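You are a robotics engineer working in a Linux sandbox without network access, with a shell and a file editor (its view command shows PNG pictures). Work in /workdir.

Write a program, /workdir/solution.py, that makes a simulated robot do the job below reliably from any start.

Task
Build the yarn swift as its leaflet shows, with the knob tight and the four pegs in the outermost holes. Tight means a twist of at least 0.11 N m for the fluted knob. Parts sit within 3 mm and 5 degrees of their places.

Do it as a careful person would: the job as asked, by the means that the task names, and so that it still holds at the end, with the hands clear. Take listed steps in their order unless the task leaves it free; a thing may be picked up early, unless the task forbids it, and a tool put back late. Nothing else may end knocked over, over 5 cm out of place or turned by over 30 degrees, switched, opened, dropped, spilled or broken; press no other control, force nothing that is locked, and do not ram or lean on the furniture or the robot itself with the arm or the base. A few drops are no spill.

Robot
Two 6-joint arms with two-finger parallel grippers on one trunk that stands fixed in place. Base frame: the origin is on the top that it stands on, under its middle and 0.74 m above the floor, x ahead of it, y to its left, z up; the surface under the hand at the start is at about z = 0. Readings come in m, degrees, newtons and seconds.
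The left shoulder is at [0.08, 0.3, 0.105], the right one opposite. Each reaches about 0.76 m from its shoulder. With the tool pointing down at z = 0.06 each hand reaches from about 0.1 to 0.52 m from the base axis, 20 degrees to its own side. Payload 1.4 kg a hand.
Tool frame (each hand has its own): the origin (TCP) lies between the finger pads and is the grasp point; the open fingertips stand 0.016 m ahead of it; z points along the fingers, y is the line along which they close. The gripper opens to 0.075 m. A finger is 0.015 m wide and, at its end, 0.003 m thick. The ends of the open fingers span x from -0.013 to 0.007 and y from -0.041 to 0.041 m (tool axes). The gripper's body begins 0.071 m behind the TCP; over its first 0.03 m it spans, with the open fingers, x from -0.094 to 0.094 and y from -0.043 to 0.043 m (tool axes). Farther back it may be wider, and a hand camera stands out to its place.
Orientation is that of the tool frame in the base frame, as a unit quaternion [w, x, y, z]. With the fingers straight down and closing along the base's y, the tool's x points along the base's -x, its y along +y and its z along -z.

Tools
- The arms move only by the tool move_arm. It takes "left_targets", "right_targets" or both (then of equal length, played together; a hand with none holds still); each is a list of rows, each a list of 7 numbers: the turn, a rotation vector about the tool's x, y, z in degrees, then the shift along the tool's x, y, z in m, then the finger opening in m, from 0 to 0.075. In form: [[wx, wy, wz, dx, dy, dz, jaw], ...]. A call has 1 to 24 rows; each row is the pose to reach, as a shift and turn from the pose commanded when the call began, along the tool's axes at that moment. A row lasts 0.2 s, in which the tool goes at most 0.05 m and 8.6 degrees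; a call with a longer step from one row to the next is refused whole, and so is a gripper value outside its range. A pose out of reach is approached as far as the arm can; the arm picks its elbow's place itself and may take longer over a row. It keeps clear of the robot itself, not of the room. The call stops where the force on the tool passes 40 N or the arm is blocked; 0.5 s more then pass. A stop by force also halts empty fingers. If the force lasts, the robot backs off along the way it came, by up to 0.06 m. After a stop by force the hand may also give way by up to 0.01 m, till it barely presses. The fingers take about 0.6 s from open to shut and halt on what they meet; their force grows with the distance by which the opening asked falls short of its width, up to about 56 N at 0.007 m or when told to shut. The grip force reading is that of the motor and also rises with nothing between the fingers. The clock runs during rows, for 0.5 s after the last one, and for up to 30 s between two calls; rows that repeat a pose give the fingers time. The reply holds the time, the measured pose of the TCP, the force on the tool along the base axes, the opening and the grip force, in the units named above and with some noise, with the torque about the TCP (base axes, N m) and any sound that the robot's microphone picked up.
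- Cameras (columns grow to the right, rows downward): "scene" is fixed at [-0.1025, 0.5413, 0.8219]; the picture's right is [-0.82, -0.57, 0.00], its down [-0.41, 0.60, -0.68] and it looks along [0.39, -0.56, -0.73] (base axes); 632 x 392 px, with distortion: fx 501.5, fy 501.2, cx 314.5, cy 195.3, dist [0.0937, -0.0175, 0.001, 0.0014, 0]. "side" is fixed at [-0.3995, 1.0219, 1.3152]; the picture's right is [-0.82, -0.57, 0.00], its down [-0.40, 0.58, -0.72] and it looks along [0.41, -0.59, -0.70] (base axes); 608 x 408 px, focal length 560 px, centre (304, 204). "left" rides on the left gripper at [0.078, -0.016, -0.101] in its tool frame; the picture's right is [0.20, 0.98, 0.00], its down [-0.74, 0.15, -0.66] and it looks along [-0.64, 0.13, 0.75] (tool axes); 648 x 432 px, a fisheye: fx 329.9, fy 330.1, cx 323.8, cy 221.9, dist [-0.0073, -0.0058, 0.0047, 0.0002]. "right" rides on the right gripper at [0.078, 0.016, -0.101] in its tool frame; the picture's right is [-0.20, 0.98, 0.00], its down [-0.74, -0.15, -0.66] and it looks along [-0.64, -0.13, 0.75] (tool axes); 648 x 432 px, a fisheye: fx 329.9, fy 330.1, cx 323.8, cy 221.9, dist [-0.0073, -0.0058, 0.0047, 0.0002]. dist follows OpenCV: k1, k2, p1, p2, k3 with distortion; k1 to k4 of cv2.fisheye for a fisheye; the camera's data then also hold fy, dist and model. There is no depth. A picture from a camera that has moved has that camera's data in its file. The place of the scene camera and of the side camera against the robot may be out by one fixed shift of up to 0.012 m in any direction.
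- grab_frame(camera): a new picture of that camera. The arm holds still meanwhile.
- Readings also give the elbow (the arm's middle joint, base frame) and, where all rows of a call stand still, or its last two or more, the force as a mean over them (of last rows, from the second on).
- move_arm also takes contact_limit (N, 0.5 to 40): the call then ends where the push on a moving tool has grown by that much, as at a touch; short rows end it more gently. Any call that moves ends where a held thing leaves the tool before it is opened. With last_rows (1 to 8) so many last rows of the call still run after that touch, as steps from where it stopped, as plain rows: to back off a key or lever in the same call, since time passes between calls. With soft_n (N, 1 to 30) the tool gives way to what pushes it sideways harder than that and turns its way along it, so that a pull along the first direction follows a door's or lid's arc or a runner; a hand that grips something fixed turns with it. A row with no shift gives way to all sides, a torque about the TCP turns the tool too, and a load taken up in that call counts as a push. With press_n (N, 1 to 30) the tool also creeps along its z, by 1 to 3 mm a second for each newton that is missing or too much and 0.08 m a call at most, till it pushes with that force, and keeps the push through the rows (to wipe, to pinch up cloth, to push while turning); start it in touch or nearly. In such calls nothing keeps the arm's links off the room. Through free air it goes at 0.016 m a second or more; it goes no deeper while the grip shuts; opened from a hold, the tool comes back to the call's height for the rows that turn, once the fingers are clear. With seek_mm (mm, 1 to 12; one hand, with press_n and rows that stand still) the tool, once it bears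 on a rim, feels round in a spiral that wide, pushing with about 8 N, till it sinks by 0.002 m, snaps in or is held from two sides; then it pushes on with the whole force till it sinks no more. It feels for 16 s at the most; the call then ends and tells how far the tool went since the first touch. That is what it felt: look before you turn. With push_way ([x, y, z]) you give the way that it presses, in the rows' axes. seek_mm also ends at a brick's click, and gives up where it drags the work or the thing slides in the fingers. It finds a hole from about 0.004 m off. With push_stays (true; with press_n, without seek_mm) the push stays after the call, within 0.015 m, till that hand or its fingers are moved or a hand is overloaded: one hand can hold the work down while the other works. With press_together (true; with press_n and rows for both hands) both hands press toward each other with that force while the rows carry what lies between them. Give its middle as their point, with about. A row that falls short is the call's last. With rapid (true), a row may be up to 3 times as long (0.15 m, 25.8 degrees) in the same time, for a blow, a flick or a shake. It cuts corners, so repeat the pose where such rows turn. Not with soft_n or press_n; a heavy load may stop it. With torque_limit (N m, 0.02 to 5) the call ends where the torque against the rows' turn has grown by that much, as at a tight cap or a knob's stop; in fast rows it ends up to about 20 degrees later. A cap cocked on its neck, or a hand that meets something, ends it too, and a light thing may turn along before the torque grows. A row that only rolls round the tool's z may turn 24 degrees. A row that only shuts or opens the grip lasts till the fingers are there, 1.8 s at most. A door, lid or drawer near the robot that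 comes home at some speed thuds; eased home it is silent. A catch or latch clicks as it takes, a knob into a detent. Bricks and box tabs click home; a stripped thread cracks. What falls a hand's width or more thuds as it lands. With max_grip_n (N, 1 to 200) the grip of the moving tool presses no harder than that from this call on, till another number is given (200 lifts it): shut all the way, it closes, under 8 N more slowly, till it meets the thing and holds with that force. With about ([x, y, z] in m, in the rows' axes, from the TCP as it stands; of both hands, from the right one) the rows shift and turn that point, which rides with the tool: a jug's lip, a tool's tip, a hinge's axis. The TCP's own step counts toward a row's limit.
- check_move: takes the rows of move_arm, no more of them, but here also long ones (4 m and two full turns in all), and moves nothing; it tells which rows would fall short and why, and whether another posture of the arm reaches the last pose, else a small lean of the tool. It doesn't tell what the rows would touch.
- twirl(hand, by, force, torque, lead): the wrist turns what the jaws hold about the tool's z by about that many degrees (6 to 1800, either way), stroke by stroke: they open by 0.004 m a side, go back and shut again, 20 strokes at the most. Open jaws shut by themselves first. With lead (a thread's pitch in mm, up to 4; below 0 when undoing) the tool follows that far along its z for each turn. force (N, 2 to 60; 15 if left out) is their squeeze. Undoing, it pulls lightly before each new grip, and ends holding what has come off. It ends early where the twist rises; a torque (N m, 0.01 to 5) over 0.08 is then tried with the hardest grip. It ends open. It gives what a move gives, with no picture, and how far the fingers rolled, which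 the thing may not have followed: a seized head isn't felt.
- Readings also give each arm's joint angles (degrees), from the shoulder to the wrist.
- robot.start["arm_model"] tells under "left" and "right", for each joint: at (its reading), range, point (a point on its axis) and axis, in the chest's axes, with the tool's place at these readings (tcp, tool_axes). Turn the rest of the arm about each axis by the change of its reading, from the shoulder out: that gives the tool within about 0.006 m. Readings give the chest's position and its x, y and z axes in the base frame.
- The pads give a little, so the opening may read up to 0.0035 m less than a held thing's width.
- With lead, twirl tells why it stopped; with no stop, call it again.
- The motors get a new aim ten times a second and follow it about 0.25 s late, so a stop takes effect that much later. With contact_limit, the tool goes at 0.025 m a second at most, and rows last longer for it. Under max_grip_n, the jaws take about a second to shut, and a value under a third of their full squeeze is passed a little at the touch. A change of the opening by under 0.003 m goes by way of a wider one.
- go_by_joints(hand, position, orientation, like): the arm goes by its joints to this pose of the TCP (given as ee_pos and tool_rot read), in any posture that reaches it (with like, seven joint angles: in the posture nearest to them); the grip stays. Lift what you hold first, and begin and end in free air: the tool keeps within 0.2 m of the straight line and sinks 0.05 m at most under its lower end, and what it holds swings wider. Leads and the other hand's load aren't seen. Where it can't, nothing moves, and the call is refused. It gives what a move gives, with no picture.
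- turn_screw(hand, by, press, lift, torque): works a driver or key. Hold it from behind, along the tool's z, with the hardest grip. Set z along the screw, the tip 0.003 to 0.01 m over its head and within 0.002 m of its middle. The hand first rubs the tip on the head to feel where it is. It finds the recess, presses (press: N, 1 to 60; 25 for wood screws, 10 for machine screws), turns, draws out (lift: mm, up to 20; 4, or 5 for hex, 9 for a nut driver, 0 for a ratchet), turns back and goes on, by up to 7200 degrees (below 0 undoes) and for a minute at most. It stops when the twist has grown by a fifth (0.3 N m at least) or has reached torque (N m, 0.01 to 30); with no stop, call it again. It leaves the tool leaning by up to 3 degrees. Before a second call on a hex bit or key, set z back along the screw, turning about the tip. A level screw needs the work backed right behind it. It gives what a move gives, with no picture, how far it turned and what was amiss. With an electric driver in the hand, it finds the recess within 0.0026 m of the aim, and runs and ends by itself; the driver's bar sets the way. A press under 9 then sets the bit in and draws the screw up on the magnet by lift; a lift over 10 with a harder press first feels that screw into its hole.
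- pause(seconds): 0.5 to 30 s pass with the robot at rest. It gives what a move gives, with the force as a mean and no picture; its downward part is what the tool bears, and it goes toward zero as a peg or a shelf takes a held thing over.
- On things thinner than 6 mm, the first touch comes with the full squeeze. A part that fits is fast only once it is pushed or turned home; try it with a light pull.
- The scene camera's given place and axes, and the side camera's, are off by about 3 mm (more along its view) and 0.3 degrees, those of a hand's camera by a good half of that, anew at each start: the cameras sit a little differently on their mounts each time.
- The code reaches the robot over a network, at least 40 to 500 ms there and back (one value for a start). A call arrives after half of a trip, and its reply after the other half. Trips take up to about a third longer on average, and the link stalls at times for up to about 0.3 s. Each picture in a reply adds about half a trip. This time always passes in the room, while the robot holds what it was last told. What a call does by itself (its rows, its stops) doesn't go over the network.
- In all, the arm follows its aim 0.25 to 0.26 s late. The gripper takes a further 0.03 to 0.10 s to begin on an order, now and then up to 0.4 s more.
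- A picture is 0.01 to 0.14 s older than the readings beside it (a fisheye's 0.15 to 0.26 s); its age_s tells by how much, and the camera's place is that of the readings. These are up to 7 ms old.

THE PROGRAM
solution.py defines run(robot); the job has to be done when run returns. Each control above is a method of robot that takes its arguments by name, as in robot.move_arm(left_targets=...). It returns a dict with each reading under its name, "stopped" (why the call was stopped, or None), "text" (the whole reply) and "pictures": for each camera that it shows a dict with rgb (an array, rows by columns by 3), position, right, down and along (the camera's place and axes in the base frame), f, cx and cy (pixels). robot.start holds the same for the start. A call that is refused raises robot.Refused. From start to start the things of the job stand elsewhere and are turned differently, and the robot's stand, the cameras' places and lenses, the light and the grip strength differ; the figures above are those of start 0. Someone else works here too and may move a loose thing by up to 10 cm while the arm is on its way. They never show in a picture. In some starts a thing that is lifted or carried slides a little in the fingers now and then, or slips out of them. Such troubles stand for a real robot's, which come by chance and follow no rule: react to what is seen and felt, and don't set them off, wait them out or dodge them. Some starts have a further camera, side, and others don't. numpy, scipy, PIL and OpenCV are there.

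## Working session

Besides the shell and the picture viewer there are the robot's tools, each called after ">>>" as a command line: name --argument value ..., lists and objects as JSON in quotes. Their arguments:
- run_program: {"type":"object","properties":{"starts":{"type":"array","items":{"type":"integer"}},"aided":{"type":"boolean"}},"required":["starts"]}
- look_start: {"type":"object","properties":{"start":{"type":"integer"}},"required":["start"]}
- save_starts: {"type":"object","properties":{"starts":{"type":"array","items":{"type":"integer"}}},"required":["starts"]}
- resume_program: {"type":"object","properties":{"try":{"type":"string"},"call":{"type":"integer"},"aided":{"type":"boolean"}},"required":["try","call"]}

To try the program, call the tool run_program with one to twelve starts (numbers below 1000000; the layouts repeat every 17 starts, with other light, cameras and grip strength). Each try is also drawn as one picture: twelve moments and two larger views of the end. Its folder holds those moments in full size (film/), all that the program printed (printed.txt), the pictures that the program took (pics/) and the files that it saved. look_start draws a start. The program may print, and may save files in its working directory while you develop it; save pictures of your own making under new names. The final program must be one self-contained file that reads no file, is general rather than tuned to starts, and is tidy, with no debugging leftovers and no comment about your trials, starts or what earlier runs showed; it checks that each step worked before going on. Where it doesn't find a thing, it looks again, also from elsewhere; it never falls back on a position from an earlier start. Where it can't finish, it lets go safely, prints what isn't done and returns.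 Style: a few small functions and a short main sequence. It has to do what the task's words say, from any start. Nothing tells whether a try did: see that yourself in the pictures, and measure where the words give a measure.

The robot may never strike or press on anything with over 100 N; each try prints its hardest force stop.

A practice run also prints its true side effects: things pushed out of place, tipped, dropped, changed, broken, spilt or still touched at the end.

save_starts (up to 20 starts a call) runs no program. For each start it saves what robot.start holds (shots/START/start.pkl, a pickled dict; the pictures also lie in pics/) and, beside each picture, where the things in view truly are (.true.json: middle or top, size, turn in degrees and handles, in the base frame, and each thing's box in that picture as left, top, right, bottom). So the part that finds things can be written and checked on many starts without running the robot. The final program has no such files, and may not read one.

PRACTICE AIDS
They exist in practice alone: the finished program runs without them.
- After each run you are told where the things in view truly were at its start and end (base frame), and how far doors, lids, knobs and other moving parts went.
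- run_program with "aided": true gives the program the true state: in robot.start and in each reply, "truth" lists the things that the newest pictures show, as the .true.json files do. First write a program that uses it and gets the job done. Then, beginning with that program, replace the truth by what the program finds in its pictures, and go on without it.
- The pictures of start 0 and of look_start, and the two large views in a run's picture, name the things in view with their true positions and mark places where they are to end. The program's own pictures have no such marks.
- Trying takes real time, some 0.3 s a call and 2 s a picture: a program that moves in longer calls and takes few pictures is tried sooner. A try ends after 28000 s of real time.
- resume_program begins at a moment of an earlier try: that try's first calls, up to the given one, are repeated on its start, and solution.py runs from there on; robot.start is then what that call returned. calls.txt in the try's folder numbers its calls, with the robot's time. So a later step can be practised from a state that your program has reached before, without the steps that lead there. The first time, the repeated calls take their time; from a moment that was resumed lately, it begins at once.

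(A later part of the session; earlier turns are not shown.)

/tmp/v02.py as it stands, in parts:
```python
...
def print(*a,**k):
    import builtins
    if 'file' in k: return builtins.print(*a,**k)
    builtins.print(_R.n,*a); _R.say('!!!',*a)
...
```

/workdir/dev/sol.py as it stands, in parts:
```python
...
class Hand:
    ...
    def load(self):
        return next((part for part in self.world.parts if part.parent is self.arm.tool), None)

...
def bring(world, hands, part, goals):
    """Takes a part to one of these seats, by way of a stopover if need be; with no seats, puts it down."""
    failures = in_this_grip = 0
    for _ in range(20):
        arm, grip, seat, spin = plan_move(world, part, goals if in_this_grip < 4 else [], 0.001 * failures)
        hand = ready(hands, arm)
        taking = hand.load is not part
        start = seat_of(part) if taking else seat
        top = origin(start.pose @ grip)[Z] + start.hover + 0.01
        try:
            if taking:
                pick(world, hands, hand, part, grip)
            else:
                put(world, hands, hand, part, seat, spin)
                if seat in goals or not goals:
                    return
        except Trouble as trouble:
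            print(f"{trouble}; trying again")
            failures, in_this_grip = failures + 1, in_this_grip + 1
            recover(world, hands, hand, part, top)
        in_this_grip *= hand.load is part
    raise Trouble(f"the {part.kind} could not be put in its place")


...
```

```bash
cd /workdir/dev; cat hook.py build.py tr.sh replay.py t_dry.py; cat exp_step.py | head -80
```

```text
# ================================================================ development hook
import pickle as _pickle, time as _time, traceback as _tb, inspect as _inspect
_KIND={'swift foot':'foot','thick spacer':'spacer','nylon washer':'washer','lower swift arm':'lower arm','upper swift arm':'upper arm','swift peg':'peg','fluted knob':'knob','peg block':'block'}
_MID={'foot':0.045,'spacer':0.011,'washer':0.004,'lower arm':0.01,'upper arm':0.01,'peg':0.0627,'knob':0.013,'block':0.012}
class _Rec:
    def __init__(s,robot):
        s.robot,s.start,s.Refused,s.log,s.n,s.last,s.truth=robot,robot.start,robot.Refused,[],0,robot.start,None
        s.f=open('trace.txt','w')
    def _do(s,name,kw):
        r=getattr(s.robot,name)(**kw); s.n+=1
        s.log.append((name,kw,{k:({c:{a:b for a,b in p.items() if a!='rgb'} for c,p in v.items()} if k=='pictures' else v) for k,v in r.items()}))
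        if name=='move_arm': s.last=r
        else: s.truth=r.get('truth')
        return r
    def move_arm(s,**kw): return s._do('move_arm',kw)
    def grab_frame(s,**kw): return s._do('grab_frame',kw)
    def say(s,*a): print('%3d %5.0f'%(s.n,s.last['time_s']),*a,file=s.f,flush=True)
_v=lambda x,k=1000,f='%.1f':'['+' '.join(f%(k*a) for a in np.ravel(x))+']'
def _where(): return '>'.join([f.function for f in _inspect.stack(0)[2:9] if f.function in('survey','search','pick','align','lower','put','check_seat','recover','tighten_knob','turn_knob','park','travel','settle','set_jaw','rise')][::-1])
_send,_look,_run,_pick,_put,_find,_recover=Hand.send,Hand.look,run,pick,put,World.find,recover
def _send2(h,joints,**o):
    r=_send(h,joints,**o); R=h.robot; n=h.arm.name; L=R.last
    extra=[l for l in L['text'].split('\n') if any(w in l for w in ('leant','sound','heard','reach','thud','click','crack'))]
    R.say(n[0],_where(),len(joints),'tcp',_v(origin(h.pose)),'lag',_v(joints[-1]-h.arm.joints,1),'miss',_v(origin(link_poses(h.arm.joints)[-1])-origin(link_poses(joints[-1]-h.bias)[-1])),'w %.1f'%(1000*h.width),*(['tq',_v(L[n+'_wrist_torque'],1,'%.2f')] if 'knob' in _where() else []),r or '',*extra)
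    return r
def _errors(h,parts):
    out=[]
    for p in parts:
        c=apply(p.pose,[[0,0,_MID[p.kind]]])[0]; T=[t for t in h.robot.truth or [] if _KIND.get(t['name'])==p.kind]
        if T:
            t=min(T,key=lambda t:norm(c-t['centre'])); out.append('%s err %s tilt %.1f/%s'%(p.kind,_v(c-t['centre']),np.degrees(np.arccos(min(1,p.pose[2,2]))),t.get('tilt'))+(' yaw %.1f'%(wrap(2*(heading_of(p.pose)-t['yaw']))/2) if 'arm' in p.kind else ''))
    return out
def _look2(h):
    W=h.world; W.debug=None; _look(h); T=h.traces
    sh=' '.join('%s%s%d/%d'%(p.kind[:3],'*' if p is h.load else '',100*share(of_part(T,p)),support(of_part(T,p))[1]) for p in W.parts if of_part(T,p))
    P=[p for p in dict.fromkeys(_FOCUS) if p.rides_on(W.table) and p is not W.table]
    ex=[]
    if h.load:
        ex=['guess %d %.2f'%W.debug,'inhand',_v(origin(h.load.offset))]
        if _SEAT: ex+=['off',_v(offset_from(_SEAT[0],h.load))]
    h.robot.say('  LOOK',_where(),sh,*ex,*_errors(h,P))
_FOCUS=[];_SEAT=[]
def _pick2(world,hands,hand,part,grip):
    _FOCUS[:]=[part]; _SEAT[:]=[]
    hand.robot.say('=== PICK',part.kind,hand.arm.name,_v(origin(part.pose)),'posture',_v(posture_of(hand.arm,part.pose@grip),1,'%.2f')); return _pick(world,hands,hand,part,grip)
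def _put2(world,hands,hand,part,seat,spin):
    _FOCUS[:]=[part,seat.parent]; _SEAT[:]=[seat]
    hand.robot.say('=== PUT',part.kind,hand.arm.name,_v(origin(seat.pose)),'posture',_v(posture_of(hand.arm,seat.pose@spin@inv(part.offset)),1,'%.2f')); return _put(world,hands,hand,part,seat,spin)
_turn_knob=turn_knob
def turn_knob(world,*a):
    _FOCUS[:]=[world.knob,world.foot,world.lower]; r=_turn_knob(world,*a); _R.say('  TWIST %.2f knob z %.1f'%(r,1000*origin(world.knob.offset)[2])); return r
def _find2(W,part,views):
    r=_find(W,part,views); _R.say('  FIND',part.kind,r,len(views),_v(W.debug,1,'%.2f'),_v(origin(part.pose))); return r
Hand.send,Hand.look,pick,put,World.find=_send2,_look2,_pick2,_put2,_find2
def print(*a,**k):
    import builtins
    if 'file' in k: return builtins.print(*a,**k)
    builtins.print(_R.n,*a); _R.say('!!!',*a)
def run(robot):
    global _R
    _R=_Rec(robot); t0=_time.time()
    try: _run(_R)
    except Exception: print(_tb.format_exc()[-900:])
    st={k:({c:dict(p) for c,p in v.items()} if k=='pictures' else v) for k,v in robot.start.items()}
    _pickle.dump((st,_R.log),open('log.pkl','wb'))
    print('calls',_R.n,'sim %.0f'%_R.last['time_s'],'real %.0f'%(_time.time()-t0))
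import glob,sys
src=''.join(open(f).read() for f in sorted(glob.glob('/workdir/dev/src/*.py')))
open('/workdir/dev/sol.py','w').write(src)
if len(sys.argv)>1:
    extra=''.join(open('/workdir/dev/'+f).read() for f in sys.argv[1:] if f!='clean')
    open('/workdir/solution.py','w').write(src+extra)
print(len(src.split('\n')),'lines')
#!/bin/bash
# tr.sh run_start from to [width]
awk -v a=$2 -v b=$3 '$1>=a && $1<=b' /workdir/runs/$1*/trace.txt | sed -E 's/ (blo|spa|was|kno)[0-9]+\/[0-9]+//g; s/ w [0-9.]+ *$//; s/lower arm/low/g; s/upper arm/upp/g; s/^ *([0-9]+) +[0-9]+ +/\1 /; s/put>//' | cut -c1-${4:-230}
"""Replays a logged run with the code that made it; keeps a snapshot of the world before each look."""
import sys,glob,pickle,os,importlib.util,copy
sys.path.insert(0,'/workdir/dev')
import numpy as np, cv2
from PIL import Image
from vis import save,grid,crop
np.set_printoptions(precision=4,suppress=True,linewidth=200)
def module(path,name='sol'):
    src=open(path).read().split('# ================================================================ development hook')[0]
    import types; m=types.ModuleType(name); sys.modules[name]=m; exec(compile(src,path,'exec'),m.__dict__); return m
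class Done(BaseException): pass
class Robot:
    class Refused(Exception): pass
    def __init__(s,run,stop=10**9):
        s.run=run; s.start,s.log=pickle.load(open(run+'/log.pkl','rb')); s.n=0; s.stop=stop
        s.pics=sorted(f for f in glob.glob(run+'/pics/*.png') if not os.path.basename(f).startswith('000')); s.k=0
    def _do(s,name):
        if s.n>=min(len(s.log),s.stop): raise Done
        m,kw,r=s.log[s.n]; s.n+=1
        if m!=name: print('desync at',s.n); raise Done
        if name=='grab_frame':
            r=copy.deepcopy(r)
            for c in r['pictures']: r['pictures'][c]['rgb']=np.array(Image.open(s.pics[s.k]).convert('RGB')); s.k+=1
            s.reply=r
        return r
    def move_arm(s,**kw): return s._do('move_arm')
    def grab_frame(s,**kw): return s._do('grab_frame')
def snapshots(run,version,stop=10**9):
    """call number -> pickled (world, arm name, picture, jaw, table tone, truth), just before the picture is digested"""
    m=module(version); R=Robot(run,stop); S={}; snap=m.Hand.snap
    def snap2(h):
        tone=h.table_tone; v=snap(h); room,h.world.room=h.world.room,None
        S[R.n]=pickle.dumps((h.world,h.arm.name,R.pics[R.k-1],{k:x for k,x in R.reply['pictures'][h.arm.name].items() if k!='rgb'},h.width,tone,R.reply.get('truth'))); h.world.room=room; return v
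    m.Hand.snap=snap2
    try: m.run(R)
    except Done: pass
    pickle.dump(S,open(run+'/snaps.pkl','wb')); return S
def state(run,n,m):
    W,name,f,pic,jaw,tone,truth=pickle.loads(pickle.load(open(run+'/snaps.pkl','rb'))[n])
    for p in W.parts: p.become(p.kind)
    pic['rgb']=np.array(Image.open(f).convert('RGB')); arm=[a for a in W.arms if a.name==name][0]
    log=pickle.load(open(run+'/log.pkl','rb'))[1]; arm.latest=arm.read_tool([r for k,kw,r in log[:n] if k=='move_arm'][-1])
    return W,m.View(arm,pic,jaw,tone),pic['rgb'],truth
def draw(view,rgb,traces,k=2):
    im=cv2.resize(rgb,None,fx=k,fy=k,interpolation=cv2.INTER_CUBIC)
    edge=cv2.morphologyEx(np.uint8(cv2.resize(view.clear,None,fx=k,fy=k)<0.5),cv2.MORPH_GRADIENT,np.ones((2,2)))>0; im[edge]=(0,255,255)
    for t in traces:
        for u,a,f in zip(t.pixels,t.agrees(),t.found):
            cv2.circle(im,tuple(int(v) for v in np.round(((u+0.5)*k-0.5)*8)),10 if k>1 else 5,(0,255,0) if a else (255,255,0) if f else (255,0,0),-1,cv2.LINE_AA,3)
    return im
if __name__=='__main__':
    print(len(snapshots(sys.argv[1],sys.argv[2],int(sys.argv[3]) if len(sys.argv)>3 else 10**9)))
"""kinematic dry run: no pictures, perfect execution"""
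import sys; sys.path.insert(0,'/workdir/dev')
from off import *
import sol
class Mock:
    class Refused(Exception): pass
    def __init__(s,W): s.W=W; s.cmd={}; s.calls=0; s.rows=0; s.start=None; s.turns=0
    def move_arm(s,left_targets=None,right_targets=None,**kw):
        n='left' if left_targets else 'right'; rows=left_targets or right_targets; assert len(rows)<=24
        P=[np.eye(4)]+[from_twist(np.roll(r[:6],3)) for r in rows]
        for a,b in zip(P,P[1:]):
            t=to_twist(inv(a)@b); assert norm(t[:3])<=0.05 and norm(t[3:])<=8.6,t
        T=s.cmd[n]=s.cmd[n]@P[-1]; s.calls+=1; s.rows+=len(rows); q=Rotation.from_matrix(T[:3,:3]).as_quat()
        w=rows[-1][6]; arm=[a for a in s.W.arms if a.name==n][0]
        if w==0:
            held=[p for p in s.W.parts if p.parent is arm.tool]
            p=held[0] if held else min([p for p in s.W.parts if p.kind in HANDLING],key=lambda p:min(norm(origin(p.pose@HANDLING[p.kind].turns[:,None]@HANDLING[p.kind].grips)-origin(arm.tool.pose),axis=-1).ravel()))
            w=HANDLING[p.kind].width-0.0005
        return {n+'_ee_pos':origin(T),n+'_tool_rot':[q[3],*q[:3]],n+'_gripper_width':w,'stopped':None}
def dry(W,verbose=True):
    R=Mock(W); hands=[]
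    for a in W.arms:
        a.park=np.array([0,0.17,0.2,0,30,0]); a.note(a.stand@link_poses(a.readings_at(tool_at(a,HOME)))[-1]); R.cmd[a.name]=a.latest; hands.append(Hand(R,W,a))
    sol.Hand.look=lambda self:None
    log=[]; op=sol.plan_path
    def pp(space,start,goal,jaw,load=None):
        t=time.time()
        c=op(space,start,goal,jaw,load)
        if c is None: log.append('NOPATH(%.0fs)'%(time.time()-t)); return c
        r=c; c=c[0]
        if len(c)>1 and not any(f.function=='has_path' for f in __import__('inspect').stack(0)):
            tools=tool_at(space.arm,between(np.vstack([posture_of(space.arm,start),c]),30)); m=space.margin(tools,jaw,None if load is None else moved(tools,load))
            log.append('%s%d/%d%s'%('L' if load is not None else 'e',1000*r[1],len(c),'(%.0fs)'%(time.time()-t) if time.time()-t>2 else ''))
        return r
    sol.plan_path=pp; opick=sol.pick
    def pk(world,hands,hand,part,grip): log.append('| '+hand.arm.name[0].upper()+':'+part.kind[:3]); return opick(world,hands,hand,part,grip)
    sol.pick=pk; t0=time.time(); ok=True
    try:
        stack(W,hands,W.spacer); lay_lower_arm(W,hands)
        for p in (W.upper,W.washer,W.knob): stack(W,hands,p)
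        arm,grip,h=plan_stroke(W); log.append('| stroke %s %d tilt %d'%(arm.name[0],h[0]-h[-1],np.degrees(np.arccos(-grip[2,2]))))
        set_pegs(W,hands); let_go(W,hands)
    except Trouble as e: log.append('FAILED '+str(e)); ok=False
    sol.plan_path=op; sol.pick=opick
    return ok,' '.join(log)+' calls %d rows %d t %.0f'%(R.calls,R.rows,time.time()-t0)
if __name__=='__main__':
    for s in eval(sys.argv[1]):
        print(s,dry(pickle.load(open(f'/tmp/w{s}.pkl','rb')))[1],flush=True)


def run(robot):
    import pickle
    world = World(robot.start); hand = Hand(robot, world, world.arms[0]); arm = hand.arm; out = []
    hand.jaw = 0.0
    def note(tag):
        out.append((tag, hand.command.copy(), arm.joints.copy(), origin(link_poses(hand.command)[-1]), origin(link_poses(arm.joints)[-1])))
    for posture in ([-5, 0.45, 0.18, 9, 30, 0], [-20, 0.25, 0.18, 25, 20, 0]):
        goal = tool_at(arm, posture)
        for rows in (2, 12, 0):
            hand.pass_by([np.add(posture, [5, -0.03, 0.03, 0, 0, 0])]); hand.pass_by([posture]); note('arrive')
            for k in range(15):
                if rows: hand.send(np.tile(hand.command, (rows, 1)))
                else: hand.send(arm.readings_at(shift(z=np.array([0.003, 0.003, 0, 0])) @ goal))
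                note('h')
    pickle.dump(out, open('steps.pkl', 'wb'))
    hand.jaw = 0.06; hand.pass_by([[-20, 0.25, 0.22, 0, 10, 0]])
    rng = np.random.default_rng(0); res = []
    while len(res) < 900:
        near_trunk = len(res) % 3 == 2
        p = np.array([rng.uniform(-100, -60), rng.uniform(0.15, 0.34), 0, 0, 0, 0] if near_trunk else [rng.uniform(-80, 40), rng.uniform(0.08, 0.19), 0, 0, 0, 0])
        p[2:] = rng.uniform([0.018, -110, -20, -3], [0.22, 110, 32, 3])
        j = joints_for(inv(arm.stand) @ tool_at(arm, p))
        if np.isnan(j).any() or (j < JOINT_LOW).any() or (j > JOINT_HIGH).any(): continue
        m = Space(world, arm).margin(tool_at(arm, p)[None], 0.06)[0]
        if m < -0.012 or (m > 0.0249 and rng.random() < 0.8): continue
        mid = p.copy(); mid[1] = 0.25 if not near_trunk else p[1]; mid[0] = p[0] + 30 * near_trunk
        steps = inv(link_poses(hand.command)[-1]) @ inv(arm.stand) @ tool_at(arm, [mid, p])
        r = robot.check_move(left_targets=[[*np.roll(to_twist(s), 3).tolist(), 0.06] for s in steps])
        res.append((p, r['text']))
    pickle.dump((robot.start, res), open('probe.pkl', 'wb'))
```

```bash
cd /workdir/dev; grep -h -o "!!!.*" /workdir/runs/020_*/trace.txt | sed 's/; trying again//' | cut -c1-200 | sort | uniq -c | sort -rn | head -30; python - <<'E'
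import pickle,glob,collections
c=collections.Counter()
for f in glob.glob('/workdir/runs/020_*/log.pkl'):
    for k,kw,r in pickle.load(open(f,'rb'))[1]:
        if r.get('stopped'): c[r['stopped'][:150]]+=1
for k,v in c.most_common(): print(v,k)
E
cat ed.py; cat t_det.py | head -60
```

```text
     41 !!! the upper arm does not go down
     25 !!! the lower arm does not go down
     19 !!! the left arm was stopped: left hand out of reach, approached as far as the arm can
     15 !!! the peg does not go down
     15 !!! the grip on the peg is 0 mm wide
     10 !!! the lower arm does not lie well in the hand
      4 !!! the upper arm does not come in line with its place
      3 !!! The yarn swift is built.
      3 !!! Stopped, because the upper arm could not be put in its place. Not done: the upper arm, the washer, the knob, tightening the knob, the pegs.
      3 !!! Stopped, because the lower arm could not be put in its place. Not done: the lower arm, the upper arm, the washer, the knob, tightening the knob, the pegs.
      2 !!! the upper arm is not as it was
      2 !!! the right arm was stopped: stopped in row 11 (right hand): the force on the tool passed its limit at 42 N (the readings are from after the stop); the commanded pose is now the measured one
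      2 !!! the peg does not come in line with its place
      1 !!! the spacer does not go down
      1 !!! the right arm was stopped: stopped in row 9 (right hand): the arm was blocked (hand on something outside); the commanded pose is now the measured one
      1 !!! the right arm was stopped: stopped in row 7 (right hand): the force on the tool passed its limit at 56 N (the readings are from after the stop); the commanded pose is now the measured one
      1 !!! the right arm was stopped: stopped in row 7 (right hand): the force on the tool passed its limit at 45 N (the readings are from after the stop); the commanded pose is now the measured one
      1 !!! the right arm was stopped: stopped in row 7 (right hand): the force on the tool passed its limit at 41 N (the readings are from after the stop); the commanded pose is now the measured one
      1 !!! the right arm was stopped: stopped in row 7 (right hand): the arm was blocked (hand on something outside); the commanded pose is now the measured one
      1 !!! the right arm was stopped: stopped in row 6 (right hand): the force on the tool passed its limit at 40 N (the readings are from after the stop); the commanded pose is now the measured one
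      1 !!! the right arm was stopped: stopped in row 5 (right hand): the force on the tool passed its limit at 60 N (the readings are from after the stop); the commanded pose is now the measured one
      1 !!! the right arm was stopped: stopped in row 5 (right hand): the force on the tool passed its limit at 57 N (the readings are from after the stop); the commanded pose is now the measured one
      1 !!! the right arm was stopped: stopped in row 5 (right hand): the force on the tool passed its limit at 43 N (the readings are from after the stop); the commanded pose is now the measured one
      1 !!! the right arm was stopped: stopped in row 15 (right hand): the arm was blocked (hand on something outside); the commanded pose is now the measured one
      1 !!! the right arm was stopped: stopped in row 12 (right hand): the force on the tool passed its limit at 42 N (the readings are from after the stop); the commanded pose is now the measured one
      1 !!! the right arm was stopped: stopped in row 10 (right hand): the force on the tool passed its limit at 47 N (the readings are from after the stop); the commanded pose is now the measured one
      1 !!! the right arm was stopped: stopped in row 1 (right hand): the held thing left the tool; the commanded pose is now the measured one
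      1 !!! the peg does not sit in its place
      1 !!! the lower arm is not as it was
      1 !!! the left arm was stopped: stopped in row 8 (left hand): the arm was blocked (arm near the robot's body); the commanded pose is now the measured one
2 stopped in row 11 (right hand): the force on the tool passed its limit at 42 N (the readings are from after the stop); the commanded pose is now the m
1 stopped in row 5 (right hand): the force on the tool passed its limit at 43 N (the readings are from after the stop); the commanded pose is now the me
1 stopped in row 5 (right hand): the force on the tool passed its limit at 57 N (the readings are from after the stop); the commanded pose is now the me
1 stopped in row 5 (right hand): the force on the tool passed its limit at 60 N (the readings are from after the stop); the commanded pose is now the me
1 stopped in row 7 (right hand): the force on the tool passed its limit at 56 N (the readings are from after the stop); the commanded pose is now the me
1 stopped in row 12 (right hand): the force on the tool passed its limit at 42 N (the readings are from after the stop); the commanded pose is now the m
1 stopped in row 10 (right hand): the force on the tool passed its limit at 47 N (the readings are from after the stop); the commanded pose is now the m
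1 stopped in row 7 (right hand): the arm was blocked (hand on something outside); the commanded pose is now the measured one
1 stopped in row 9 (right hand): the arm was blocked (hand on something outside); the commanded pose is now the measured one
1 stopped in row 15 (right hand): the arm was blocked (hand on something outside); the commanded pose is now the measured one
1 stopped in row 7 (right hand): the force on the tool passed its limit at 41 N (the readings are from after the stop); the commanded pose is now the me
1 stopped in row 7 (right hand): the force on the tool passed its limit at 45 N (the readings are from after the stop); the commanded pose is now the me
1 stopped in row 6 (right hand): the force on the tool passed its limit at 40 N (the readings are from after the stop); the commanded pose is now the me
1 stopped in row 11 (right hand): the arm was blocked (hand on something outside); the commanded pose is now the measured one
1 stopped in row 6 (left hand): the torque grew by the amount asked; the commanded pose is now the measured one
1 stopped in row 1 (right hand): the held thing left the tool; the commanded pose is now the measured one
1 stopped in row 6 (left hand): the held thing left the tool; the commanded pose is now the measured one
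1 stopped in row 5 (left hand): the torque grew by the amount asked; the commanded pose is now the measured one
1 stopped in row 3 (left hand): the torque grew by the amount asked; the commanded pose is now the measured one
1 stopped in row 8 (left hand): the arm was blocked (arm near the robot's body); the commanded pose is now the measured one
def sub(f,a,b,cnt=1):
    import glob
    f=glob.glob('/workdir/dev/src/'+f+'*')[0]
    s=open(f).read()
    assert a in s,(f,a[:70])
    open(f,'w').write(s.replace(a,b,cnt))
def cut(f,a,b,new):
    """replaces from the start of a up to the start of b (b None: to the end)"""
    import glob
    f=glob.glob('/workdir/dev/src/'+f+'*')[0]
    s=open(f).read(); i=s.index(a); j=len(s) if b is None else s.index(b,i+1)
    open(f,'w').write(s[:i]+new+s[j:])
import sys; sys.path.insert(0,'/workdir/dev')
from off import *
def build(s,verbose=True):
    start,pics,T=survey_log(s); W=World(start); arms={a.name:a for a in W.arms}; tone={}; V=[]; t0=time.time()
    for i,(n,p) in enumerate(pics):
        if i==6: continue
        v=View(arms[n],p,0,tone.get(n)); tone[n]=v.table; V.append(v)
    out=[]
    for p in W.parts[:7]:
        ok=W.find(p,V); out.append(f"{p.kind[:5]}{'' if ok else ' FAIL'} {int(100*max(W.debug))}")
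    t1=time.time()
    W.tell_arms_apart(V); out.append(str(tuple(map(int,W.debug))))
    err=[]
    for p in W.parts[:7]:
        t=[t for t in T if KIND.get(t['name'])==p.kind]
        if t: err.append(((origin(p.pose)-origin(true_pose(t[0])))[:2]*1000).round(0).astype(int).tolist())
    t2=time.time(); W.room=Room(V,W.known(),origin(W.foot.pose))
    if verbose: print(s,' '.join(out),' '.join('%d,%d'%tuple(x) for x in err),np.round([t1-t0,t2-t1,time.time()-t2],1),flush=True)
    return W,V,T
def roomim(W):
    im=np.full(GRID.shape[:2]+(3,),230,np.uint8)
    for m,c in zip(W.room.low+[W.room.tall,W.room.walls],((150,200,150),(200,160,80),(120,60,60),(60,60,60))): im[m<0]=c
    for p in W.known():
        for so in p.solids: im[so.distance(apply(inv(p.pose),np.dstack([GRID,0*GRID[...,0]]))*[1,1,0]+so.middle)<0]=(0,0,200)
    return im[::-1,::-1].copy()
if __name__=='__main__':
    ims=[]
    for s in eval(sys.argv[1]):
        W,V,T=build(s); im=roomim(W); cv2.putText(im,str(s%17),(5,25),0,0.9,(0,0,0),2); ims.append(im)
        pickle.dump(W,open(f'/tmp/w{s%17}.pkl','wb'))
    save(sys.argv[2],grid(ims,3))
```

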